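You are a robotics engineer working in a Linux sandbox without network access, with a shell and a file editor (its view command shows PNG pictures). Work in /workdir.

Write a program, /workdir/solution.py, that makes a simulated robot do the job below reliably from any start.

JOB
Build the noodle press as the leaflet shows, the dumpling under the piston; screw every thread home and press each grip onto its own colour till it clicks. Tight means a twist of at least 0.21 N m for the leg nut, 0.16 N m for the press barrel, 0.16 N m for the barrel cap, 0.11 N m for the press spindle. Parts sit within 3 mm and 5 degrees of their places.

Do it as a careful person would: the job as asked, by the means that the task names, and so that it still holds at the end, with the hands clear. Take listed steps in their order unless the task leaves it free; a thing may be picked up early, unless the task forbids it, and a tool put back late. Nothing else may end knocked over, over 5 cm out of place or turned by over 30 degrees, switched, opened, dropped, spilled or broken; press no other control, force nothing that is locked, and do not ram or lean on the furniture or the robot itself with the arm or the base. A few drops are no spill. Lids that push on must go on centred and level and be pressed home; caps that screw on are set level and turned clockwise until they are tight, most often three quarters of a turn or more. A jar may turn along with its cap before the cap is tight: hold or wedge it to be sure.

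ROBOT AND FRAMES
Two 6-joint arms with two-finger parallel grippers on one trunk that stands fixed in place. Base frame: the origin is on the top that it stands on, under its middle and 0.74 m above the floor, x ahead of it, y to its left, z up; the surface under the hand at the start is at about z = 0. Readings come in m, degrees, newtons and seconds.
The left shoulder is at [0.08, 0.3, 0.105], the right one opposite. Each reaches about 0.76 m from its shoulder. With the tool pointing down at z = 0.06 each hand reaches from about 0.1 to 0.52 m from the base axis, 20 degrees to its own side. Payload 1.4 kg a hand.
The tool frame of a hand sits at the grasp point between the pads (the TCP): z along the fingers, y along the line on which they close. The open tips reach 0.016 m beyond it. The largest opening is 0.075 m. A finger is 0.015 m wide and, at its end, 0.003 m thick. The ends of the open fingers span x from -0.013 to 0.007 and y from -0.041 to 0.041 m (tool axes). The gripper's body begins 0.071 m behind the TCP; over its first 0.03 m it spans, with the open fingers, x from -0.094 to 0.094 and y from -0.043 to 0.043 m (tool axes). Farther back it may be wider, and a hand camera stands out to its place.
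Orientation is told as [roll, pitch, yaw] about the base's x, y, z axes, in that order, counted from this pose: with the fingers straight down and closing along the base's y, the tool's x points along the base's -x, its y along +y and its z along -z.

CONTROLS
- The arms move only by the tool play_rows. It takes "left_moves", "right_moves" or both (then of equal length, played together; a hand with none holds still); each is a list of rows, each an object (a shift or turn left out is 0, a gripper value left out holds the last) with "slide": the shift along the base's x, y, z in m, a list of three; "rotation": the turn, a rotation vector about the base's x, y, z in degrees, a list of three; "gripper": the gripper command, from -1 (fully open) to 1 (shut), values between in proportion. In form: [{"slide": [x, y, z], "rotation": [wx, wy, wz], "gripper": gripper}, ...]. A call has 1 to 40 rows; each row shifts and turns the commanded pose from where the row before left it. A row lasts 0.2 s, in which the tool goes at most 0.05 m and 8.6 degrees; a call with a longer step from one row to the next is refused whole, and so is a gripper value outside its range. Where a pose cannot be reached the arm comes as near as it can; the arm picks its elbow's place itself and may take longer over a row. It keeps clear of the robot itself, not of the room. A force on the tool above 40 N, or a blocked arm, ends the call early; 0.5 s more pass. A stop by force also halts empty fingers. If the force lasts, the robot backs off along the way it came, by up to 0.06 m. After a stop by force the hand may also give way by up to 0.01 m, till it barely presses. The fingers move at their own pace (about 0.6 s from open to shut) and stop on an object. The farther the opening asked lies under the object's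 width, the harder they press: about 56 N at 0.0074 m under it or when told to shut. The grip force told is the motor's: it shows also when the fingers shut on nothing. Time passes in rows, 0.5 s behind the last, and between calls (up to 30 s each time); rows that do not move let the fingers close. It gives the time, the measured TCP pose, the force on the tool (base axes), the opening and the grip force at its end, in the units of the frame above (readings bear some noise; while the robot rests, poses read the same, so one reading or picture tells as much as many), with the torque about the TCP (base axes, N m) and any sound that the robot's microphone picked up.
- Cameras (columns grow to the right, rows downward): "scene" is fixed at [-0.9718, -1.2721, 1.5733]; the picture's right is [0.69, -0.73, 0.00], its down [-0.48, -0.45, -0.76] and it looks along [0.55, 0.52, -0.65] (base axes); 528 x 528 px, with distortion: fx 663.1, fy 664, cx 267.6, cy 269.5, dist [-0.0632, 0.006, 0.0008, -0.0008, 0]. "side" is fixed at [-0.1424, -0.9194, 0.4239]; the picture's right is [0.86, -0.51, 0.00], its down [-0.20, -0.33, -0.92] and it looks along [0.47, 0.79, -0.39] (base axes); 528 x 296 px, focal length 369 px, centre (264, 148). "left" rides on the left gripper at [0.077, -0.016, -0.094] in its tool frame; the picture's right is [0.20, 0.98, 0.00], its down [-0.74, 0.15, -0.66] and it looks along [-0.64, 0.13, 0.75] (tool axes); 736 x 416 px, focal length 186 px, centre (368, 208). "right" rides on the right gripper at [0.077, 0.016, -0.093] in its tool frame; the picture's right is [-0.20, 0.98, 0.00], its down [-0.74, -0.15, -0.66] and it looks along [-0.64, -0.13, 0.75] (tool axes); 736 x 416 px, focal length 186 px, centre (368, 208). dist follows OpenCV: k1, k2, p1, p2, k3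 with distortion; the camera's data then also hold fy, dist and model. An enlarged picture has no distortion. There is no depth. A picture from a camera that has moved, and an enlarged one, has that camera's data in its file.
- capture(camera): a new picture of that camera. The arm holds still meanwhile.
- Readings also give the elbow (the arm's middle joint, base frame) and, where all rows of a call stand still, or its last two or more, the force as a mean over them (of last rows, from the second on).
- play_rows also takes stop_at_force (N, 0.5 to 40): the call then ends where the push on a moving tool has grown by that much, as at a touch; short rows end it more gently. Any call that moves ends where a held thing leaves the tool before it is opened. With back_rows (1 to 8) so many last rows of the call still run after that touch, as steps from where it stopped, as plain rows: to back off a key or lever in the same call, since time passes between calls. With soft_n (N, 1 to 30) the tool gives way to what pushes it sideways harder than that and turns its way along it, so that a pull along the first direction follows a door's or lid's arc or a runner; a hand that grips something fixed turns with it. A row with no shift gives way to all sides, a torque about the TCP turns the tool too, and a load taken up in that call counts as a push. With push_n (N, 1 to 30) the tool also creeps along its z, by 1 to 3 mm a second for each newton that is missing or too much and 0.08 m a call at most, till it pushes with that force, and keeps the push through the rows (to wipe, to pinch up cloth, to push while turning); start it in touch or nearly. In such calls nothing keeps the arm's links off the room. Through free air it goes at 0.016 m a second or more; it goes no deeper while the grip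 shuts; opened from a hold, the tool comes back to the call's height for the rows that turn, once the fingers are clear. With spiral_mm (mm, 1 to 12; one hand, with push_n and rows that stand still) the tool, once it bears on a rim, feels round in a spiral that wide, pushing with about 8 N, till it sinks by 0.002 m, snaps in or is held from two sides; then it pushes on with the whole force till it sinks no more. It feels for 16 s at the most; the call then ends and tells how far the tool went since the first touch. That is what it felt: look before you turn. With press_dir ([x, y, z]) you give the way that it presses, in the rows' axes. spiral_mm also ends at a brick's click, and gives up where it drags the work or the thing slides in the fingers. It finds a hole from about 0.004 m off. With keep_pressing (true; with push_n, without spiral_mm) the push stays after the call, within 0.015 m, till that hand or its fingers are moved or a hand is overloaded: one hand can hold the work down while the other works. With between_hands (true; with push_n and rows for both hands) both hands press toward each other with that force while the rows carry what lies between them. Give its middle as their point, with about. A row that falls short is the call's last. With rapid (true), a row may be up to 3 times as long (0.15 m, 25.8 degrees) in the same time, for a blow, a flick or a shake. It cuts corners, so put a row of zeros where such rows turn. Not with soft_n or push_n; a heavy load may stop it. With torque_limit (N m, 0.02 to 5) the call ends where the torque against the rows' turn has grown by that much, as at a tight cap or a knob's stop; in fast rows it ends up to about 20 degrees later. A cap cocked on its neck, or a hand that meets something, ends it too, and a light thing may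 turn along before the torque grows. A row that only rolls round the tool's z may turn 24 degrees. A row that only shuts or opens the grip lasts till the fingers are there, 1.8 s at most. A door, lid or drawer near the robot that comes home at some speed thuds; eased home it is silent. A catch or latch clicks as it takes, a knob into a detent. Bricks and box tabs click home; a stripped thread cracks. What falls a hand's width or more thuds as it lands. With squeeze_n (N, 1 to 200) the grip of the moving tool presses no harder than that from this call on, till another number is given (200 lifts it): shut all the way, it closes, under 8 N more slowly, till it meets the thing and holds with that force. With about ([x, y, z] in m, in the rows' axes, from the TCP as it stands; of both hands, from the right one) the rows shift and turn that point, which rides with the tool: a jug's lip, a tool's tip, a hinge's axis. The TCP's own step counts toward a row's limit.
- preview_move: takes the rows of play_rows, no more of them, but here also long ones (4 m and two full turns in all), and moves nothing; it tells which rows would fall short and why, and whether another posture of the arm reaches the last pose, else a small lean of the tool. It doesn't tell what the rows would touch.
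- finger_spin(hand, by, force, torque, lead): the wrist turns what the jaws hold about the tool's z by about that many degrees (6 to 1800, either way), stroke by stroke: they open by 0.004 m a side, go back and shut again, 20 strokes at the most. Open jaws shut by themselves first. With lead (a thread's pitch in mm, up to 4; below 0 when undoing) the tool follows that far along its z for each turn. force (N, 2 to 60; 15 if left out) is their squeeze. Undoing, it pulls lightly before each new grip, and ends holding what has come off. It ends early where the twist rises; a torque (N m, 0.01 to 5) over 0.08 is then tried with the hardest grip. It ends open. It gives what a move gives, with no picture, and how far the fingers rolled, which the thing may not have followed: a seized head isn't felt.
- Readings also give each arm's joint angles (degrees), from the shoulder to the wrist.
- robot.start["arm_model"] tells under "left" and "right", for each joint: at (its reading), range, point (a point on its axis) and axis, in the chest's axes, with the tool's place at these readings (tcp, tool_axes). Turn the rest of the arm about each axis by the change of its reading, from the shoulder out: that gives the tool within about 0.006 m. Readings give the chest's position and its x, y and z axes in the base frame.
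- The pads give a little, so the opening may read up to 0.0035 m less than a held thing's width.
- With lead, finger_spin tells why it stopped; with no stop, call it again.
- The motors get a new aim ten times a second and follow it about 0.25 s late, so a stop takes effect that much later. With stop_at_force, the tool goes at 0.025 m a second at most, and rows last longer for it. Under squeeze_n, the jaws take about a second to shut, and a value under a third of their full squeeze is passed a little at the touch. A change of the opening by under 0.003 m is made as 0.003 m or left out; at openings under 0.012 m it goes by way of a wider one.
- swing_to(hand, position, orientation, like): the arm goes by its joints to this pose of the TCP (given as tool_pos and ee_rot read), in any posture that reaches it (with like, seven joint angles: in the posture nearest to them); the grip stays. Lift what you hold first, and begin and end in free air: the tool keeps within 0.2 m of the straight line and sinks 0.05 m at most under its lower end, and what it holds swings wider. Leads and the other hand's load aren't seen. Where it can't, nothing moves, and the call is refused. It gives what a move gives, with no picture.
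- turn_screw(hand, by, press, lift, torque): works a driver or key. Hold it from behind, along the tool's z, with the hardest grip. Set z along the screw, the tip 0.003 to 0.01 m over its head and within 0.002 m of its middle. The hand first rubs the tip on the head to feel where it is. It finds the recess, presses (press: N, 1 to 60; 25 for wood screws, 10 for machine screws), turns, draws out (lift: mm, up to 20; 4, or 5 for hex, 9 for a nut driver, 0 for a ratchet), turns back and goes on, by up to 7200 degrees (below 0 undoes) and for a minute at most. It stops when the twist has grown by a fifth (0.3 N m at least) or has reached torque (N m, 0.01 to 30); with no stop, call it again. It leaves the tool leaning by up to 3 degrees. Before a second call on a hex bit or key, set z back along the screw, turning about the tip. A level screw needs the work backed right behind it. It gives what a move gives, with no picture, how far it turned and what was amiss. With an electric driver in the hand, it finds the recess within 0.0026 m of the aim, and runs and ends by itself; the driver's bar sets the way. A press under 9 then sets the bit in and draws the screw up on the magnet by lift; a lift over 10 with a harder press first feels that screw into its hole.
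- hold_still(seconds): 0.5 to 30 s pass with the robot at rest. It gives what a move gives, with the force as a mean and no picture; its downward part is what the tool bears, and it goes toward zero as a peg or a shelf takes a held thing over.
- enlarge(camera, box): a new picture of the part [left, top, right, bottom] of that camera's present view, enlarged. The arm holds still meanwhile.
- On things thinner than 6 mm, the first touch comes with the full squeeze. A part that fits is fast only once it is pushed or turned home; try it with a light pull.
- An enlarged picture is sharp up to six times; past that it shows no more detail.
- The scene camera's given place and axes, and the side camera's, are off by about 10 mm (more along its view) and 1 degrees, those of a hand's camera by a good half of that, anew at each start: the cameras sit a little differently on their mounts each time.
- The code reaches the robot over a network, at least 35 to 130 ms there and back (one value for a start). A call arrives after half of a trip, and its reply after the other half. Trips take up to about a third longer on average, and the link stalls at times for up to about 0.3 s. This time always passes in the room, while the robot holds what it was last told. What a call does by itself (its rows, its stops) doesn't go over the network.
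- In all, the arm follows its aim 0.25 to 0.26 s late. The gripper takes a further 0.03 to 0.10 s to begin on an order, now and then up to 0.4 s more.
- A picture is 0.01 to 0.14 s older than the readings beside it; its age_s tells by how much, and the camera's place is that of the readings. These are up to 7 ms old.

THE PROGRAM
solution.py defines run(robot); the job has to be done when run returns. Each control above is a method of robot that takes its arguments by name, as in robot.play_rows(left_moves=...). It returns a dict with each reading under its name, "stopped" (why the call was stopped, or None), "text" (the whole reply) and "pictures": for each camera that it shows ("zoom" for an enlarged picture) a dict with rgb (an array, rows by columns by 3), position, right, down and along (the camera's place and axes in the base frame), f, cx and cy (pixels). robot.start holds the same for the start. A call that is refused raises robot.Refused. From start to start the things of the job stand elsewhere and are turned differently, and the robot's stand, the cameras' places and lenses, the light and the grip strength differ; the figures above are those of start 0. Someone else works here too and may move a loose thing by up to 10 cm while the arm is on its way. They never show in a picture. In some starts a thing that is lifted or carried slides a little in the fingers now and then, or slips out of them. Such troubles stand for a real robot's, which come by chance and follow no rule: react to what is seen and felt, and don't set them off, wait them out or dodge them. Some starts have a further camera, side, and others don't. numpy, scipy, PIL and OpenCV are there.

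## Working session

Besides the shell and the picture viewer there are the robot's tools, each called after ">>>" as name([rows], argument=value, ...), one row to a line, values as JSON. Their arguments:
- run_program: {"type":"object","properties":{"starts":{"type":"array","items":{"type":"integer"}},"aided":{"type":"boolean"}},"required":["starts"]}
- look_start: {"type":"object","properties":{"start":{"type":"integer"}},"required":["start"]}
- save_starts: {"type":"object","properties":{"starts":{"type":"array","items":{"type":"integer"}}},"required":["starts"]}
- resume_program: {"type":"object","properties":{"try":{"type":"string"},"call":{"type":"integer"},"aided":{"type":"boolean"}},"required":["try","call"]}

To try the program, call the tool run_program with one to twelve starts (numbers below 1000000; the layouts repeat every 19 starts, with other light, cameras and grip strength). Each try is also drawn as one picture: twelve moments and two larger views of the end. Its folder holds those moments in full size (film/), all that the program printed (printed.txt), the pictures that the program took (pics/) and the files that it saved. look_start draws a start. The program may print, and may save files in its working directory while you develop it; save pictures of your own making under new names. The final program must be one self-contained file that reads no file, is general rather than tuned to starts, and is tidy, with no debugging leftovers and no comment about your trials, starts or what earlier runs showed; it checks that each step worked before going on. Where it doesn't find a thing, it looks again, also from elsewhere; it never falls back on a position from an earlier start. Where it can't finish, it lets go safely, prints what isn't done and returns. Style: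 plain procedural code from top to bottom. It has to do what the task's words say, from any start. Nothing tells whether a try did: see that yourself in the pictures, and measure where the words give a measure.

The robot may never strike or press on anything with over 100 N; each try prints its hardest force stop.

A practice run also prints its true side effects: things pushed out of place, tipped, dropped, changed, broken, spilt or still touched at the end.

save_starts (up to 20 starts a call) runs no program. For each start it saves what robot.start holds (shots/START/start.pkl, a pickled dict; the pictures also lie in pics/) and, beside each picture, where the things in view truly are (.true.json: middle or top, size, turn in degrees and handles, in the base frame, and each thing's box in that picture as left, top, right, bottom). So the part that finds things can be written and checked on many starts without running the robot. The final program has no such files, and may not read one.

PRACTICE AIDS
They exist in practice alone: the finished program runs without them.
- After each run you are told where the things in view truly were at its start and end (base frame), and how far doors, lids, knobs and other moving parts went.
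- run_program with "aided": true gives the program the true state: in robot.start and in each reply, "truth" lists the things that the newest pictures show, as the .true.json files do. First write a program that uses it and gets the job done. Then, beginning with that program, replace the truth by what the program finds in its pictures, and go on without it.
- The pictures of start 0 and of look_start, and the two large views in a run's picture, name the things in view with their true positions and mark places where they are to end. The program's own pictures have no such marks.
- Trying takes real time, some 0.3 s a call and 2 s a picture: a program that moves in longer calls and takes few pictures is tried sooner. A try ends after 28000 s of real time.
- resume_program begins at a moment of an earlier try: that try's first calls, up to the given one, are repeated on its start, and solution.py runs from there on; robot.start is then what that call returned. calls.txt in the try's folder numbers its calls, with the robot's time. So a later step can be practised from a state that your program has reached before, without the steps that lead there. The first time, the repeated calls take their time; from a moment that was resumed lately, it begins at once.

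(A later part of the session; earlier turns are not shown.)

```bash
cd /workdir && cat src/p3_belief.py src/p4_sight.py
```

```text
# ---------------------------------------------------------------- what is believed

SLOTS = 36
DRIFT = np.array([0.45 * MM] * 3 + [0.1 * DEG] * 3)
FIXED = np.full(6, 1e-6)
belief = {"value": {}, "parent": {}, "slot": {}, "cover": np.zeros((6 * SLOTS, 6 * SLOTS))}
parts = {}
arms = {side: {} for side in SIDES}


def spread(sideways, upward, tilt, yaw):
    """Standard deviations of a pose along and about its own axes, given in mm and degrees."""
    return np.array([sideways * MM, sideways * MM, upward * MM, tilt * DEG, tilt * DEG, yaw * DEG])


def slot(name):
    first = 6 * belief["slot"].setdefault(name, len(belief["slot"]))
    return slice(first, first + 6)


def believe(name, value, deviations, parent=None):
    """Sets a pose, or six numbers, afresh."""
    belief["value"][name], belief["parent"][name] = value, parent
    cover, own = belief["cover"], slot(name)
    cover[own, :] = cover[:, own] = 0
    cover[own, own] = np.diag(np.square(deviations))


def doubt(name, deviations, at=np.eye(4)):
    """Allows for a part having moved by about so much along and about the axes of a frame that is given in its own."""
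    belief["cover"][slot(name), slot(name)] += adjoint(at) @ np.diag(np.square(deviations)) @ adjoint(at).T


def loosen(name, deviations):
    """The same along the axes of what holds the part: in a hand it swings about the pads, on the table about its middle."""
    holder, frame = belief["parent"][name], inverse(belief["value"][name])
    doubt(name, deviations, frame @ pose(PAD) if holder in SIDES else pose(parts[name]["middle"] * (holder is None), frame[:3, :3]))


def turn_round(name):
    """Swaps the two ends of a part, or of the spindle's bar."""
    span = 70.4 * MM if kind_of(name) == "leg" else 2 * parts[name]["middle"][2]
    flip = spin(2, np.pi) if name == "spindle" else raised(span) @ DOWNWARD
    change = np.eye(6 * SLOTS)
    change[slot(name), slot(name)] = adjoint(inverse(flip))
    belief["value"][name], belief["cover"] = belief["value"][name] @ flip, change @ belief["cover"] @ change.T


def doubt_arm(side):
    """Forgets an arm's calibration, but for its joints' offsets as a first guess."""
    unknown = {
        "root": (pose(ROOT[side]), spread(8, 6, 0.6, 1)),
        "offsets": (belief["value"].get(side + " offsets", np.zeros(6)) * [0, 0, 0, 1, 1, 0], np.array([1, 1, 1.5, 3, 3, 3]) * DEG),
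        "sag": (np.array([0, 0.05, 0.05, 0.4, 0.4, 0]) * DEG, np.array([0, 0.06, 0.08, 0.3, 0.3, 0.3]) * DEG),
        "play": (np.zeros(6), np.array([0.05, 0.1, 0.1, 0.1, 0.1, 0.1]) * DEG),
        "drift": (np.eye(4), DRIFT),
        "camera": (camera_mount(side), spread(4, 4, 0.5, 0.5)),
    }
    for key, (value, deviations) in unknown.items():
        believe(f"{side} {key}", value, deviations, side if key == "camera" else None)


def note_joints(side, joints):
    """The part of the arm's error that no model explains is renewed as the arm moves."""
    arm, own = arms[side], slot(side + " drift")
    step = joints - arm.get("joints", joints)
    kept = np.exp(-length(step) / 0.7)
    belief["value"][side + " drift"] = nudge(kept * twist_of(belief["value"][side + " drift"]))
    belief["cover"][own, :] *= kept
    belief["cover"][:, own] *= kept
    doubt(side + " drift", DRIFT * np.sqrt(1 - kept**2))
    arm["joints"], arm["slack"] = joints, np.clip(arm.get("slack", 0) + step / (0.15 * DEG), -1, 1)


def error_terms(side, joints):
    torques = gravity_torques(joints)
    loaded = np.where([0, 1, 1, 1, 1, 0], np.tanh(torques / 0.05), arms[side]["slack"])
    return {"offsets": np.ones(6), "sag": torques, "play": loaded}


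def joint_errors(side, joints):
    return sum(belief["value"][f"{side} {key}"] * term for key, term in error_terms(side, joints).items())


def true_chain(side, joints):
    """Where the links and the tool truly are when the joints read so."""
    frames = belief["value"][side + " root"] @ chain(joints + joint_errors(side, joints))
    frames[..., 6, :, :] = frames[..., 6, :, :] @ belief["value"][side + " drift"]
    return frames


def joints_for(side, tool):
    """The joint readings at which the tool is truly at these poses."""
    value = belief["value"]
    joints = solve_chain(inverse(value[side + " root"]) @ tool @ inverse(value[side + " drift"]))
    outward = joints[..., :1] * np.sign(ROOT[side][1])
    return np.where(outward < 140 * DEG, joints - joint_errors(side, joints - joint_errors(side, joints)), np.nan)


def where(name):
    """The pose of a part, a camera or (by its side) a tool in the world, whose z is 0 on the table."""
    if name is None:
        return np.eye(4)
    if name in SIDES:
        return true_chain(name, arms[name]["joints"])[6]
    return where(belief["parent"][name]) @ belief["value"][name]


def sensitivity(name):
    """How that pose moves in the world with each number of the belief."""
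    result = np.zeros((6, 6 * SLOTS))
    if name in SIDES:
        joints = arms[name]["joints"]
        frames = true_chain(name, joints)
        axes = np.array([adjoint(frame)[:, 3 + axis] for frame, axis in zip(frames, JOINT_AXIS)]).T
        for key, term in error_terms(name, joints).items():
            result[:, slot(f"{name} {key}")] = axes * term
        result[:, slot(name + " root")] = adjoint(belief["value"][name + " root"])
        result[:, slot(name + " drift")] = adjoint(frames[6])
    elif name is not None:
        result = sensitivity(belief["parent"][name])
        result[:, slot(name)] = adjoint(where(name))
    return result


def relative_sensitivity(name, reference):
    return adjoint(inverse(where(name))) @ (sensitivity(name) - sensitivity(reference))


def deviations_of(name, reference=None):
    rows = relative_sensitivity(name, reference)
    return np.sqrt(np.abs(np.diag(rows @ belief["cover"] @ rows.T)))


def absorb(rows, root, found, left_over):
    """Takes in that a pose, whose spread was root @ root.T, is at root @ found with a spread left over."""
    gain = np.linalg.solve(root, rows @ belief["cover"]).T
    belief["cover"] -= gain @ (np.eye(len(found)) - left_over) @ gain.T
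    change = gain @ found
    for name, value in belief["value"].items():
        belief["value"][name] = value + change[slot(name)] if value.ndim == 1 else value @ nudge(change[slot(name)])


def constrain(name, reference, wanted, deviations, at=np.eye(4)):
    """Takes in that a part has this pose in the reference's frame, give or take deviations at a frame of the part."""
    rows = adjoint(inverse(at)) @ relative_sensitivity(name, reference)
    root = np.linalg.cholesky(rows @ belief["cover"] @ rows.T + np.diag(np.square(deviations)))
    miss = twist_of(inverse(where(name) @ at) @ where(reference) @ wanted @ at)
    absorb(rows, root, np.linalg.solve(root, miss), np.zeros((6, 6)))


def attach(name, parent):
    """From now on the part moves with this parent."""
    change = np.eye(6 * SLOTS)
    change[slot(name)] = relative_sensitivity(name, parent)
    belief["value"][name], belief["parent"][name] = inverse(where(parent)) @ where(name), parent
    belief["cover"] = change @ belief["cover"] @ change.T


def kind_of(name):
    return name.rstrip(" 123")


def add_part(name, frame, deviations, parent=None):
    parts[name] = SHAPES[kind_of(name)]
    believe(name, frame, deviations, parent)


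def middle_of(name):
    return apply(where(name), parts[name]["middle"])


def arm_balls(side, joints, gap, links=(0, 1, 2, 3)):
    frames = true_chain(side, joints)
    balls = [moved_balls(frames[..., 6, :, :], hand_balls(gap))]
    return np.concatenate(balls + [moved_balls(frames[..., link, :, :], ARM_BALLS[link]) for link in links], axis=-2)


# ---------------------------------------------------------------- fitting parts to pictures

EDGE_WAYS = 8


def hues(rgb):
    """For each pixel: how much redder than green, greener than blue and how bright it is."""
    red, green, blue = np.moveaxis(np.log(cv2.GaussianBlur(rgb, (0, 0), 0.8).astype(np.float32) + 6), -1, 0)
    return np.dstack([red - green, green - blue, (red + green + blue) / 3])


def colour_masks(rgb, table):
    warm, yellow, bright = np.moveaxis(hues(rgb) - table, -1, 0)
    red, green = (warm > 0.35) & (yellow < 0.08), warm < -0.3
    brown = (warm > 0.3) & (yellow < 1.3 * warm) & ~red
    brass = (yellow > 0.4) & ~brown & ~green
    strong = red | green | brown | brass
    dark = (bright < -0.7) & (yellow < 0) & ~strong
    return {"red": red, "green": green, "brown": brown, "brass": brass, "dark": dark, "warm": red | brown | brass,
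            "pale": ((yellow < -0.08) | dark | (bright > 0.3)) & ~strong, "shiny": red | brown | brass | (bright < -1.2)}


def edge_maps(edges, angle):
    """For each direction, the distance from every pixel to an edge that runs so."""
    running_so = [edges & (np.cos(2 * (angle - way)) > 0.7) for way in np.arange(EDGE_WAYS) * np.pi / EDGE_WAYS]
    return np.minimum([cv2.distanceTransform((~one).astype(np.uint8), cv2.DIST_L2, 3) for one in running_so], 99)


def prepare(side, shot):
    """A picture with its colours and edges."""
    image = cv2.GaussianBlur(np.log(shot["rgb"].astype(np.float32) + 25), (0, 0), 0.8)
    dx, dy = (cv2.Sobel(image, cv2.CV_32F, *order, scale=1 / 8) for order in ((1, 0), (0, 1)))
    xx, xy, yy = ((a * b).mean(axis=2) for a, b in ((dx, dx), (dx, dy), (dy, dy)))
    strength, angle = np.sqrt(xx + yy), 0.5 * np.arctan2(2 * xy, xx - yy)
    faint = max(0.012, 2.5 * np.median(strength))
    gradient = [(1000 * strength * f(angle)).astype(np.int16) for f in (np.cos, np.sin)]
    edges = cv2.Canny(*gradient, 1000 * faint, 1500 * faint, L2gradient=True) > 0
    return {"side": side, "rgb": shot["rgb"], "image": image, "faint": faint, "edges": edges, "angle": angle,
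            "distances": edge_maps(edges, angle), "masks": colour_masks(shot["rgb"], arms[side]["table"]),
            "f": shot["f"], "centre": np.array([shot["cx"], shot["cy"]]) - 0.5, "size": np.array(image.shape[1::-1])}


def pixels_of(picture, seen):
    """Where points given in the camera's frame show."""
    return picture["f"] * seen[..., :2] / np.maximum(seen[..., 2:], 1e-3) + picture["centre"]


def inside(picture, pixels, border=3):
    return ((pixels > border) & (pixels < picture["size"] - 1 - border)).all(axis=-1)


def hidden_by_robot(side, eye, points):
    hidden = np.zeros(len(points), bool)
    for arm in SIDES:
        balls = arm_balls(arm, arms[arm]["joints"], arms[arm]["gap"])[2 * len(FINGER_BALLS):]
        hidden |= behind_balls(balls[length(balls[:, :3] - eye) > balls[:, 3] + 0.03], eye, points)
        for mirror in (1, -1):
            into = pose([0, -arms[arm]["gap"] / 2, 0]) @ np.diag([1, mirror, 1, 1]) @ inverse(where(arm))
            start = apply(into, eye)
            hidden |= behind_solid(FINGER, start, apply(into, points) - start, 0.995, 1.0 * MM)
    return hidden


def hidden_by_parts(eye, points, skip=()):
    hidden = np.zeros(len(points), bool)
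    for name, model in parts.items():
        frame = where(name)
        ball = np.r_[apply(frame, model["middle"]), model["radius"]]
        behind = behind_balls(ball[None], eye, eye + 9 * (points - eye)) & ~hidden
        if name not in skip and behind.any():
            hidden[behind] = behind_part(model, apply(inverse(frame), eye), apply(inverse(frame), points[behind]))
    return hidden


def soft_edges(samples, pixels):
    """Of the dumpling's edges only its outline and its flat ends show."""
    sides = ConvexHull(pixels).equations
    outermost = (pixels @ sides[:, :2].T + sides[:, 2]).max(axis=1) > -0.005 * np.ptp(pixels, axis=0).max()
    return outermost | (np.abs(samples[:, 2] - 18 * MM) > 17.9 * MM)


def squashed(name, samples):
    """The dumpling's edge samples as the fingers flatten it, if they hold it."""
    if belief["parent"][name] not in SIDES:
        return samples
    closing = belief["value"][name][1, :3]
    lost = 1 - min((arms[belief["parent"][name]]["gap"] + MM) / 0.042, 1)
    return samples - lost * np.outer((samples[:, :3] - parts[name]["middle"]) @ closing, np.r_[closing, 0, 0, 0])


def visible_edges(name, picture):
    frame, camera = where(name), where(picture["side"] + " camera")
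    samples, numbers = outline(parts[name], apply(inverse(frame), camera[:3, 3]))
    points = apply(frame, samples[:, :3])
    pixels = pixels_of(picture, apply(inverse(camera), points))
    shown = inside(picture, pixels)
    if name == "dumpling" and shown.any():
        shown &= soft_edges(samples, pixels)
        samples = squashed(name, samples)
    if shown.any():
        shown[shown] = ~(hidden_by_robot(picture["side"], camera[:3, 3], apply(frame, samples[shown, :3]))
                         | hidden_by_parts(camera[:3, 3], points[shown]))
    return samples[shown], np.unique(numbers[shown], return_inverse=True)[1]


def project_edges(picture, frame, samples):
    """The samples' pixels, normals, spacing, pixels a metre, and how they move along the normals with the pose."""
    seen, steps = apply(frame, samples[:, :3]), samples[:, 3:] @ frame[:3, :3].T
    slants, scale = seen[:, :2] / seen[:, 2:], picture["f"] / seen[:, 2]
    steps = (steps[:, :2] - slants * steps[:, 2:]) * scale[:, None]
    spacing = length(steps) + 1e-9
    normals = np.c_[-steps[:, 1], steps[:, 0]] / spacing[:, None]
    pushes = (np.c_[normals, -(normals * slants).sum(axis=1)] * scale[:, None]) @ frame[:3, :3]
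    return pixels_of(picture, seen), normals, spacing, scale, np.c_[pushes, np.cross(samples[:, :3], pushes)]


def spots_of(picture, pixels):
    spots = np.clip(np.round(pixels).astype(int), 0, picture["size"] - 1)
    return spots[..., 1], spots[..., 0]


def colour_distances(picture, colour):
    """How far each pixel lies off that colour; pale things mirror the room, so any colour may be theirs."""
    if colour == "pale":
        return np.zeros(picture["size"][::-1], np.float32)
    mask = picture["masks"][{"green": "green", "dark": "pale", "brass": "shiny"}.get(colour, "warm")]
    return np.clip(cv2.distanceTransform((~mask).astype(np.uint8), cv2.DIST_L2, 3) - 2, 0, 99)


def edge_distances(picture, pixels, normals, off_colour):
    ways = np.round(np.arctan2(normals[:, 1], normals[:, 0]) * EDGE_WAYS / np.pi).astype(int) % EDGE_WAYS
    spots = spots_of(picture, pixels)
    return np.where(inside(picture, pixels, 0), picture["distances"][(ways, *spots)] + off_colour[spots], 99)


def nearest_edges(picture, pixels, normals, width):
    """The offset along each normal to the likeliest edge, and that edge's strength."""
    offsets = np.arange(-int(2.5 * width) - 3, int(2.5 * width) + 4)
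    profiles = 0
    for aside in (-1.2, 0, 1.2):
        spots = (pixels + aside * normals[:, ::-1] * [1, -1])[:, None] + offsets[:, None] * normals[:, None]
        profiles = profiles + cv2.remap(picture["image"], spots.astype(np.float32), None, cv2.INTER_LINEAR,
                                        borderMode=cv2.BORDER_REPLICATE) / 3
    slopes = np.sqrt((((profiles[:, 2:] - profiles[:, :-2]) / 2) ** 2).mean(axis=2))
    before, peak, after = slopes[:, :-2], slopes[:, 1:-1], slopes[:, 2:]
    real = (peak >= before) & (peak > after) & (peak > 0.7 * picture["faint"])
    scores = real * np.minimum(peak, 0.08) ** 0.7 * np.exp(-0.5 * (offsets[2:-2] / width) ** 2)
    best = np.arange(len(pixels)), scores.argmax(axis=1)
    shift = 0.5 * (before - after)[best] / np.minimum((before - 2 * peak + after)[best], -1e-9)
    return offsets[2:-2][best[1]] + np.clip(shift, -0.5, 0.5), (peak * real)[best]


def search_edges(picture, frame, samples, root, off_colour):
    """The pose, as a multiple of its spread, that lays most samples on edges."""
    samples = samples[::1 + len(samples) // 160]
    _, normals, spacing, scale, moves = project_edges(picture, frame, samples)
    weights = np.minimum(spacing, 6) / np.minimum(spacing, 6).sum()
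    finest = max(1.0, 0.15 * MM * scale.mean())
    best, width = np.zeros(6), 1.5 * np.eye(6)
    for _ in range(12):
        reach = np.sqrt(weights @ length(moves @ root @ width) ** 2)
        if reach < finest:
            break
        tries = best + np.vstack([np.zeros(6), chance.normal(size=(500, 6))]) @ width.T
        pixels = pixels_of(picture, apply(frame @ nudge(tries @ root.T), samples[:, :3]))
        near = max(finest, reach / 6)
        scores = 1 / (1 + (edge_distances(picture, pixels, normals, off_colour) / near) ** 2) @ weights
        scores -= 0.5 * (off_colour[spots_of(picture, pixels)] > near) @ weights + 0.004 * length(tries) ** 2
        elite = tries[np.argsort(-scores)[:20]]
        best = elite[0]
        width = np.linalg.cholesky(0.7 * np.cov(elite.T) + 0.08 * width @ width.T)
    return best


def fit(name, picture):
    """Fits a part's edges to the picture within its present doubt; None where too little of it shows."""
    camera = picture["side"] + " camera"
    samples, numbers = visible_edges(name, picture)
    if len(samples) < 20:
        return None
    frame, rows = inverse(where(camera)) @ where(name), relative_sensitivity(name, camera)
    if np.minimum(project_edges(picture, frame, samples)[2], 6).sum() < 50:
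        return None
    blur = (0.4 if name == "dumpling" else 0.05) * MM + 0.1 * length(frame[:3, 3]) / picture["f"]
    floor = np.repeat([blur, blur / parts[name]["radius"]], 3)
    depth = np.r_[inverse(frame)[:3, 3] - parts[name]["middle"], 0, 0, 0] * 0.25 * MM / parts[name]["girth"]
    root = np.linalg.cholesky(rows @ belief["cover"] @ rows.T + np.diag(floor**2) + np.outer(depth, depth))
    off_colour = colour_distances(picture, parts[name]["colour"])
    found = np.r_[search_edges(picture, frame, samples, root, off_colour), np.zeros(numbers.max() + 1)]
    for width in (3.0, 2.2, 1.7, 1.3, 1.3):
        pixels, normals, spacing, scale, moves = project_edges(picture, frame @ nudge(root @ found[:6]), samples)
        near = max(1.0, 0.17 * MM * scale.mean())
        offsets, strengths = nearest_edges(picture, pixels, normals, width * near)
        strengths *= off_colour[spots_of(picture, pixels + offsets[:, None] * normals)] < near
        biases = np.eye(numbers.max() + 1)[numbers] * (0.15 * MM * scale + 0.1)[:, None]
        misses = offsets - biases @ found[6:]
        shown = np.minimum(spacing, 6) * inside(picture, pixels)
        weights = shown / 6 * np.minimum(strengths / 0.05, 1) / (1 + (misses / (0.5 * width * near)) ** 2) ** 2
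        design = np.c_[moves @ root, biases]
        weighted = design.T * weights / (0.6 * near) ** 2
        cover = np.linalg.inv(weighted @ design + np.eye(len(found)))
        found = cover @ weighted @ (misses + design @ found)
    match = shown @ ((strengths > picture["faint"]) & (np.abs(offsets) < 1.2 * near)) / (shown.sum() + 1e-9)
    return {"match": match, "surprise": length(found[:6]), "extent": shown.sum(), "change": root @ found[:6],
            "update": (rows, root, found[:6], cover[:6, :6])}


def best_fit(name, picture, tries=3):
    return max(filter(None, (fit(name, picture) for _ in range(tries))), key=lambda result: result["match"], default=None)


def fit_loosely(name, picture, deviations, turns=(np.eye(4),) * 3):
    """A fit that allows for the part having shifted or turned on what holds it; "start" tells the belief that it needs."""
    value, cover, results = belief["value"][name], belief["cover"], []
    for turned_so in turns:
        belief["value"][name], belief["cover"] = turned_so @ value, cover.copy()
        loosen(name, deviations)
        result = fit(name, picture)
        results += [result | {"start": (belief["value"][name], belief["cover"])}] if result else []
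    belief["value"][name], belief["cover"] = value, cover
    return max(results, key=lambda result: result["match"], default=None)


def shifts_of(name):
    """How a part may have moved unseen on what holds it, each with the match under which that is suspected."""
    holder, angles = belief["parent"][name], np.linspace(-36, 36, 6) * DEG
    shifts = [(0.6, spread(2, 2, 2, 2) if holder else spread(3, 0.3, 0.3, 1.5))]
    if holder in SIDES:
        slid = np.array([4 * MM, 0.5 * MM, 4 * MM, 1 * DEG, 6 * DEG, 1 * DEG])
        shifts.append((0.8, slid, pose(PAD) @ spin(1, angles) @ pose(-PAD)))
    if holder == "cap":
        shifts.append((0.5, spread(0.5, 0.5, 0.5, 6), spin(2, 1.3 * angles)))
    return shifts


def track(name, picture):
    """Corrects the belief by one part in one picture and tells how well it matched; None if it doesn't show."""
    unsure = deviations_of(name, picture["side"] + " camera")[:3].max() > 2 * MM
    result = best_fit(name, picture, 4 if unsure else 1)
    if result is None:
        return None
    for suspect, *shift in shifts_of(name):
        if (result["match"] < suspect or result["surprise"] > 4.5) and result["extent"] > 150:
            loose = fit_loosely(name, picture, *shift)
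            needed = result["match"] + (0.12 if result["surprise"] < 4.5 else -0.03)
            if loose and loose["match"] > max(needed, 0.5) and loose["extent"] > 0.7 * result["extent"]:
                result, (belief["value"][name], belief["cover"]) = loose, loose["start"]
    if result["match"] > (0.4 if result["extent"] > 200 else 0.6) and result["surprise"] < 5.5:
        absorb(*result["update"])
    if name == "base":
        rig["base astray"] = result["match"] < 0.2 and result["extent"] > 300
    return result["match"]


def track_all(picture, first=()):
    """Tracks the named parts, then the others from the largest in the picture down."""
    eye = where(picture["side"] + " camera")[:3, 3]
    others = [name for name in parts if parts[name]["edges"] and name not in first]
    others.sort(key=lambda name: (name in ("leaflet", "rack"), length(middle_of(name) - eye) / parts[name]["radius"]))
    return {name: track(name, picture) for name in [*first, *others]}
```

```bash
cd /workdir && cat src/p5_motion.py src/p8_fitting.py
```

```text
# ---------------------------------------------------------------- moving

TRAVEL_ROOM = 0.018
FRICTION = np.array([0.05, 0.15, 0.15, 0.6, 0.38, 0.55]) * DEG
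rig = {}


class Trouble(Exception):
    """A step did not go as planned."""


def read_tool(reply, side):
    axes = Rotation.from_euler("xyz", reply[side + "_ee_rot"], degrees=True).as_matrix()
    return pose(reply[side + "_tool_pos"] - ROOT[side], axes) @ DOWNWARD


def note_reading(reply):
    for side in SIDES:
        arms[side]["gap"] = reply[side + "_finger_gap"]
        arms[side]["grip"] = reply[side + "_finger_force"]
        arms[side]["force"] = np.array(reply[side + "_wrist_force"])
        arms[side]["torque"] = np.array(reply[side + "_ft_torque"])
        note_joints(side, solve_chain(read_tool(reply, side)))


def start_afresh(side):
    """At the start and after a stop, the motors are told to stay where they are."""
    arm = arms[side]
    arm.update({"told": chain(arm["joints"])[6], "aim": arm["joints"], "bias": np.zeros(6), "way": 0.0})


def order(control, **arguments):
    """Calls one of the robot's controls, and notices when a part has left a hand."""
    try:
        reply = getattr(rig["robot"], control)(**arguments)
    except rig["robot"].Refused as refusal:
        raise Trouble(str(refusal)) from None
    for sound in re.findall("snap|click|pop", str(reply.get("heard"))):
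        rig["clicked"] = sound != "pop"
    if "left_tool_pos" in reply:
        note_reading(reply)
        for side in SIDES:
            if side + "_moves" in arguments and reply["stopped"]:
                start_afresh(side)
            for name in held_by(side):
                if arms[side]["gap"] < 0.35 * arms[side]["held width"]:
                    lose(name)
                    raise Trouble("it slipped out of the hand")
    return reply


def lose(name):
    """Forgets a part, but for where it was last."""
    rig["last seen"][name] = where(name)
    del parts[name]


def held_by(side):
    return [name for name in parts if belief["parent"][name] == side]


def rows_along(tools):
    return [{"slide": (last[:3, 3] - first[:3, 3]).tolist(),
             "rotation": (turn_vector(last[:3, :3] @ first[:3, :3].T) / DEG).tolist()} for first, last in zip(tools, tools[1:])]


def tell_motors(side, joints):
    """The poses, from the last one told, that take the joints through these readings in spite of their friction."""
    arm = arms[side]
    gain, limit = 1 - 0.65 * np.exp(-arm["way"] / (25 * DEG)), 0.1 * DEG + 0.03 * arm["way"]
    arm["bias"] = arm["bias"] + np.clip(gain * (arm["aim"] - arm["joints"]), -limit, limit)
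    steps, leads = np.diff(np.vstack([arm["joints"], joints]), axis=0), [np.zeros(6)]
    for step in steps:
        leads.append(np.clip(leads[-1] + step / (0.12 * DEG), -1, 1))
    tools = np.concatenate([arm["told"][None], chain(joints + arm["bias"] + FRICTION * leads[1:])[:, 6]])
    arm.update({"told": tools[-1], "aim": joints[-1], "way": length(steps).sum()})
    return tools


def rows_through(tools, pace):
    """Rows along a fine path of poses, at that share of the full speed, easing in and out."""
    steps = twist_of(inverse(tools[:-1]) @ tools[1:])
    efforts = np.r_[0, np.cumsum(np.maximum(length(steps[:, :3]) / 0.048, length(steps[:, 3:]) / (8.3 * DEG)) + 1e-9)]
    count = int(np.ceil(efforts[-1] / pace + (1 if efforts[-1] > 0.6 * pace else 0)))
    shares = np.r_[0.5, np.ones(count - 2), 0.5] if count > 1 else np.ones(1)
    marks = np.interp(np.cumsum(shares) / shares.sum() * efforts[-1], efforts, np.arange(len(tools)))
    indices = np.minimum(marks.astype(int), len(steps) - 1)
    return rows_along([tools[0], *tools[indices] @ nudge((marks - indices)[:, None] * steps[indices])])


def grip_row(gap):
    return {"gripper": float(np.clip(1 - 2 * gap / WIDEST, -1, 1))}


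def play(side, joints, pace=1.0, gap=None, **options):
    """Sets the fingers' gap, if given, and sends the arm through these joint readings; tells why it was stopped."""
    if np.isnan(joints).any():
        return "out of reach"
    rows = rows_through(tell_motors(side, np.atleast_2d(joints)), pace) + [{"slide": [0, 0, 0]}]
    rows = rows if gap is None else [grip_row(gap)] + rows
    for first in range(0, len(rows), 40):
        stopped = order("play_rows", **{side + "_moves": rows[first:first + 40]}, rapid=bool(pace > 1), **options)["stopped"]
        if stopped:
            return stopped
    return None


def slide_to(side, tool, pace=0.5, **options):
    """Takes the tool straight to a true pose."""
    return play(side, joints_for(side, between(where(side), tool, np.linspace(0, 1, 13)[1:])), pace, **options)


def set_gap(side, gap, **options):
    return order("play_rows", **{side + "_moves": [grip_row(gap)]}, **options)


def clearance(side, joints, gap, load=None, skip=()):
    """The least distance between the arm, with a load of balls in its tool's frame, and anything else."""
    reachable = joint_room(joints) > 0
    result = np.full(reachable.shape, -1.0)
    if not reachable.any():
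        return result
    balls = arm_balls(side, joints[reachable], gap, links=(3, 2, 1))
    hand = len(hand_balls(gap))
    if load is not None:
        balls = np.concatenate([moved_balls(true_chain(side, joints[reachable])[:, 6], load), balls], axis=1)
        hand += len(load)
    centres, radii = balls[..., :3], balls[..., 3]
    wall = where("leaflet")[0, 3] + 0.19 if "leaflet" in parts else 0.45 + 0.55 * centres[..., 2]
    gaps = np.minimum(centres[..., 2] - rig["floor"], wall - centres[..., 0])
    for name, model in parts.items():
        if name not in skip and belief["parent"][name] != side:
            frame = where(name)
            near = length(centres - apply(frame, model["middle"])) < model["radius"] + radii + 0.035
            if near.any():
                gaps[near] = np.minimum(gaps[near], distance_to(model, apply(inverse(frame), centres[near])))
    other = arm_balls(OTHER[side], arms[OTHER[side]]["joints"], arms[OTHER[side]]["gap"])
    other = other[other[:, 3] > 0.004]
    for ball in other[(length(other[:, None, :3] - centres[:, ::8].reshape(-1, 3)) < 0.2).any(axis=1)]:
        gaps = np.minimum(gaps, length(centres - ball[:3]) - ball[3] - 0.02)
    own = true_chain(side, joints[reachable])
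    for link, link_balls in ((0, ARM_BALLS[0]), (1, ARM_BALLS[1][:3])):
        for ball in np.moveaxis(moved_balls(own[:, link], link_balls), 1, 0):
            gaps[:, :hand] = np.minimum(gaps[:, :hand], length(centres[:, :hand] - ball[:, None, :3]) - ball[:, 3:])
    result[reachable] = np.minimum((gaps - radii).min(axis=1), 0.035)
    return result


def refused_rows(side, joints):
    """The steps between these joint readings at which the robot, which keeps clear of itself, would fall short."""
    tools = true_chain(side, joints)[:, 6]
    if length(tools[:, None, :2, 3] - [ROOT[side][:2], (0, 0)]).min() > 0.21:
        return []
    text = order("preview_move", **{side + "_moves": rows_along(chain(joints)[:, 6])})["text"]
    refused = re.search(r"fall short: row ([\d, ]+)", text)
    return [int(row) for row in re.findall(r"\d+", refused.group(1))] if refused else []


def permitted(side, tools, gap):
    """Whether the hand may go to these poses, as far as that can be told from where it is."""
    if length(tools[:, None, :2, 3] - [ROOT[side][:2], (0, 0)]).min() > 0.21:
        return True
    if abs(arms[side]["gap"] - gap) > 2 * MM and not held_by(side):
        set_gap(side, gap, squeeze_n=200)
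    goals = joints_for(side, tools)
    rows = refused_rows(side, np.vstack([np.linspace(arms[side]["joints"], goals[0], 8), goals[1:]])) or [0]
    too_far_to_tell = rows[0] < 7 and abs(arms[side]["joints"][0] - goals[0, 0]) > 25 * DEG
    return rows[-1] < 7 or too_far_to_tell


def load_balls(name, in_hand):
    samples = np.vstack(parts[name]["edges"])[::8, :3]
    points = apply(in_hand, np.vstack([parts[name]["corners"][::2], samples]))
    return np.c_[points, np.zeros(len(points))]


def load_of(side):
    return load_balls(held_by(side)[0], belief["value"][held_by(side)[0]]) if held_by(side) else None


def joint_line(first, last):
    return np.linspace(first, last, 2 + int(length((last - first) * [1, 1, 1, 0.6, 0.6, 0.4]) / 0.025))


def room_at(side, joints):
    """The clearance of the arm with its present grip and load."""
    return clearance(side, np.clip(joints, JOINT_LOW + 1e-3, JOINT_HIGH - 1e-3), arms[side]["gap"], load_of(side))


def way_out(side, joints):
    """Joint readings close by, with more room, that the arm can go to straight from these."""
    for _ in range(3):
        room = room_at(side, joints[None])[0]
        if room > 0.7 * TRAVEL_ROOM:
            return
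        twists = chance.normal(size=(200, 6)) * [0.012, 0.008, 0.012, 0.15, 0.15, 0.05] + [0, 0, -0.022, 0, 0, 0]
        ends = joints_for(side, true_chain(side, joints)[6] @ nudge(twists))
        ends = ends[joint_room(ends) > DEG]
        rooms = room_at(side, np.linspace(joints, ends, 7)[1:])
        worth = np.where(rooms.min(axis=0) > min(room, 3 * MM) - MM, rooms[-1] + 2 * rooms.min(axis=0), -1)
        if not len(ends) or worth.max() == -1:
            return
        joints = ends[worth.argmax()]
        yield joints


def get_clear(side):
    for joints in way_out(side, arms[side]["joints"]):
        play(side, joint_line(arms[side]["joints"], joints)[1:], 0.5)


def free_ways(side, start, goal, detours=120):
    """Ways to the goal that touch nothing known, as their corners in joint readings, the shortest first."""
    ends = np.array([start, goal])
    slack = room_at(side, ends) - MM

    def free(first, last):
        joints = joint_line(first, last)
        needed = np.minimum(TRAVEL_ROOM, (slack + 0.03 * length(joints[:, None] - ends)).min(axis=1))
        return all((room_at(side, joints[some]) >= needed[some]).all() for some in (slice(None, None, 5), slice(None)))

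    if free(start, goal):
        yield [start, goal]
    vias = chance.normal(size=(4 * detours, 6)) * [0.25, 0.35, 0.35, 0.4, 0.3, 0.3] + [0, -0.3, -0.1, 0, 0, 0]
    vias = vias * chance.uniform(0.2, 1.5, (len(vias), 1)) + start + (goal - start) * chance.uniform(-0.1, 1.1, (len(vias), 1))
    vias = vias[(joint_room(vias) > 4 * DEG) & (room_at(side, vias) > TRAVEL_ROOM + 0.005)]
    from_start, to_goal = [], []
    for via in vias[np.argsort(length(vias - start) + length(vias - goal))][:detours]:
        leaves, arrives = free(start, via), free(via, goal)
        if leaves and arrives:
            yield [start, via, goal]
        pairs = [(via, late) for late in to_goal[-3:] if leaves] + [(early, via) for early in from_start[-3:] if arrives]
        yield from ([start, early, late, goal] for early, late in pairs if not (leaves and arrives) and free(early, late))
        from_start += [via] * leaves
        to_goal += [via] * arrives


def ways_to(side, goal):
    """The straight way if it is free, then ways that first leave and last enter any narrow place."""
    start = arms[side]["joints"]
    yield from free_ways(side, start, goal, 0)
    for _ in range(2):
        out, into = [start, *way_out(side, start)], [goal, *way_out(side, goal)]
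        for _, corners in zip(range(12), free_ways(side, out[-1], into[-1])):
            yield out[:-1] + corners + into[-2::-1]


def travel(side, goal):
    """Takes the arm around all known things to these joint readings; tells whether it arrived."""
    for corners in ways_to(side, goal) if joint_room(goal) > 0 else ():
        legs = list(zip(corners, corners[1:]))
        steps = [np.linspace(*leg, 1 + min(12, 40 // len(legs)))[1:] for leg in legs]
        if not refused_rows(side, np.vstack([corners[0], *steps])):
            stopped = any(play(side, joint_line(*leg)[1:], 0.75 if held_by(side) else 1.0) for leg in legs)
            return not stopped and length(arms[side]["joints"] - goal) < 6 * DEG
    return False


def come_to(side, tool):
    """Travels to a true pose in a narrow place, the last of the way slowly; tells whether it arrived."""
    goal = joints_for(side, tool)
    way = [goal, *way_out(side, goal)] if joint_room(goal) > 0 else [goal]
    return travel(side, way.pop()) and not any(
        play(side, joint_line(arms[side]["joints"], joints)[1:], 0.4) for joints in way[::-1])


# ---------------------------------------------------------------- putting parts in

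ENTRIES = {
    # heights over the seat in mm at which the part meets its mouth and at which the hand has taken it far enough,
    # the radius of the fit (below 0 if the part has the hole), and the tilt in degrees with which it is worked in
    "dish": (3.5, 0, 40, 0),
    "leg": (22, 0, 9.9, 15),
    "plate": (25.6, 0, -4.75, 0),
    "nut": (15.6, 7, -4, 12),
    "die": (7, 0, 27, 6),
    "barrel": (7, 5.6, -31, 6),
    "dumpling": (75, 54, 21, 0),
    "piston": (39, 2, 24, 7),
    "cap": (10, 8, -28, 6),
    "spindle": (21, 18, 6, 0),
    "red grip": (17.3, 4, -3.8, 12),
    "green grip": (17.3, 4, -3.8, 12),
}


def move_part(side, name, frames, pace=0.5):
    """Takes the held part through these poses."""
    return play(side, joints_for(side, tool_for(name, frames)), pace)


def tipped(name, mouth, azimuth, shift, height, share=1.0):
    """The part over its mouth, tipped toward the azimuth, its lowest point that far past the wall and that high."""
    radius, tilt = ENTRIES[kind_of(name)][2:]
    toe = pose([abs(radius) * MM, 0, 0])
    return (mouth @ spin(2, azimuth) @ pose([np.sign(radius) * shift, 0, height]) @ toe @ spin(1, share * tilt * DEG)
            @ inverse(toe) @ spin(2, -azimuth))


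def tip_in(side, name, mouth, azimuth):
    """Dips one edge of the part past the rim, slides it against the wall and stands the part up."""
    radius, tilt = ENTRIES[kind_of(name)][2:]
    aside, dip = min(3.5, 0.5 * abs(radius)) * MM, min(2.2, abs(radius) * tilt * DEG) * MM
    for height in (7 * MM, 2.5 * MM, -dip):
        move_part(side, name, tipped(name, mouth, azimuth, -aside, height))
    move_part(side, name, tipped(name, mouth, azimuth, 5 * MM, -dip), 0.08)
    upright = [tipped(name, mouth, azimuth, 4.5 * MM, -dip - (1 - share) * 2 * MM, share) for share in (0.5, 0)]
    move_part(side, name, np.array([*upright, mouth @ raised(-5 * MM)]), 0.3)


def tipping_ways(side, name, mouth):
    """The azimuths toward which the part can be tipped, the easiest first; a grip must not push the spindle loose."""
    azimuths = np.arange(45, 405, 90 if kind_of(name) == "leg" else 30) * DEG
    if "grip" in name:
        pushes = -(mouth @ spin(2, azimuths))[:, :3, 0]
        azimuths = azimuths[np.cross((mouth - where("spindle"))[:3, 3], pushes)[:, 2] < 0.012]
    tools = tool_for(name, np.array([[tipped(name, mouth, one, shift, -2 * MM) for one in azimuths] for shift in (-4 * MM, 6 * MM)]))
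    costs = path_cost(side, tools)
    room = clearance(side, joints_for(side, tools[0]), arms[side]["gap"])
    return [azimuths[index] for index in np.argsort(costs) if costs[index] < np.inf and room[index] > -0.5 * MM]


def work_down(side, name, frame):
    """Lowers a part that has entered, and rocks a leg or the plate where it jams on the way."""
    lower(side, name, frame)
    for _ in range(3 * (kind_of(name) in ("leg", "plate"))):
        if not 2 * MM < miss_of(name, frame)[2] < (ENTRIES[kind_of(name)][0] - 4) * MM:
            return
        angles = np.linspace(0, 4 * np.pi, 25)[1:]
        sway = np.c_[np.cos(angles), np.sin(angles), -angles / 8, np.sin(angles), np.cos(angles), np.sin(angles / 2)]
        move_part(side, name, where(name) @ nudge(sway * spread(2, 2, 1.5, 1)), 0.25)
        lower(side, name, frame)


def slack_of(name):
    """How far off its seat's axis a part may seem to be when it has gone in."""
    return {"dish": 3.5, "dumpling": 4, "piston": 2}.get(name, 1.4) * MM


def aim_at(side, name, mouth, attempt, felt):
    """Where to try the mouth this time; pictures err most along the line of sight, which the rim's felt height shows."""
    sight = mouth[:3, 3] - where(side + " camera")[:3, 3]
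    sight /= length(sight)
    unsure = min(attempt, 4) / 4
    deeper = felt / min(sight[2], -0.5) * chance.uniform(1 - unsure, 1) + chance.normal() * unsure * 0.8 * MM
    aside = chance.normal(size=6) * unsure * spread(0.5, 0, 0, min(1.5, 0.04 / parts[name]["girth"]))
    return pose(deeper * sight) @ mouth @ nudge(aside)


def enter(side, name, holder, seat):
    """Works the held part into the mouth over its seat, as far as the hand can take it; tells whether it went in."""
    height, enough, _, tilt = ENTRIES[kind_of(name)]
    shallow = height - enough < 3.2
    felt = 0.0
    for attempt in range(8):
        mouth = aim_at(side, name, where(holder) @ seat @ raised(height * MM), attempt, felt)
        ways = tipping_ways(side, name, mouth) if tilt and not (shallow and attempt % 2 == 0) else []
        if ways:
            tip_in(side, name, mouth, ways[attempt // (1 + shallow) % min(len(ways), 4)])
        else:
            move_part(side, name, mouth @ raised(5 * MM))
            settle(side, tool_for(name, mouth @ raised(2 * MM)), 0.7 * MM)
            move_part(side, name, mouth @ raised(-4.5 * MM), 0.05)
        if miss_of(name, mouth)[2] < -2.5 * MM and not shallow:
            work_down(side, name, where(holder) @ seat @ raised(enough * MM))
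            if miss_of(name, mouth)[2] < -6.5 * MM:
                return True
        look_at_fit(side, name, holder, seat)
        miss = miss_of(name, where(holder) @ seat @ raised(height * MM))
        if miss[2] < (0 if shallow else -min(6, 0.6 * (height - enough))) * MM and length(miss[:2]) < slack_of(name) * (1 + attempt / 6):
            return True
        felt = np.clip(miss[2] + 0.4 * MM, -2 * MM, 2 * MM)
        slide_to(side, raised(8 * MM - miss[2]) @ where(side), 0.2)
        look_at_fit(side, name, holder, seat)
    slide_to(side, raised(0.025) @ where(side), 0.2)
    return False


def look_at_fit(side, name, holder, seat):
    around = np.vstack([corners_of(name), apply(where(holder) @ seat, parts[name]["corners"])])
    matches = inspect(side, holder, name, around=around)
    if rig["base astray"] and matches[0] < SEEN:
        lose("base")
        raise Trouble("the base is no longer where it was")
    check_held(side, name, matches[1])
```

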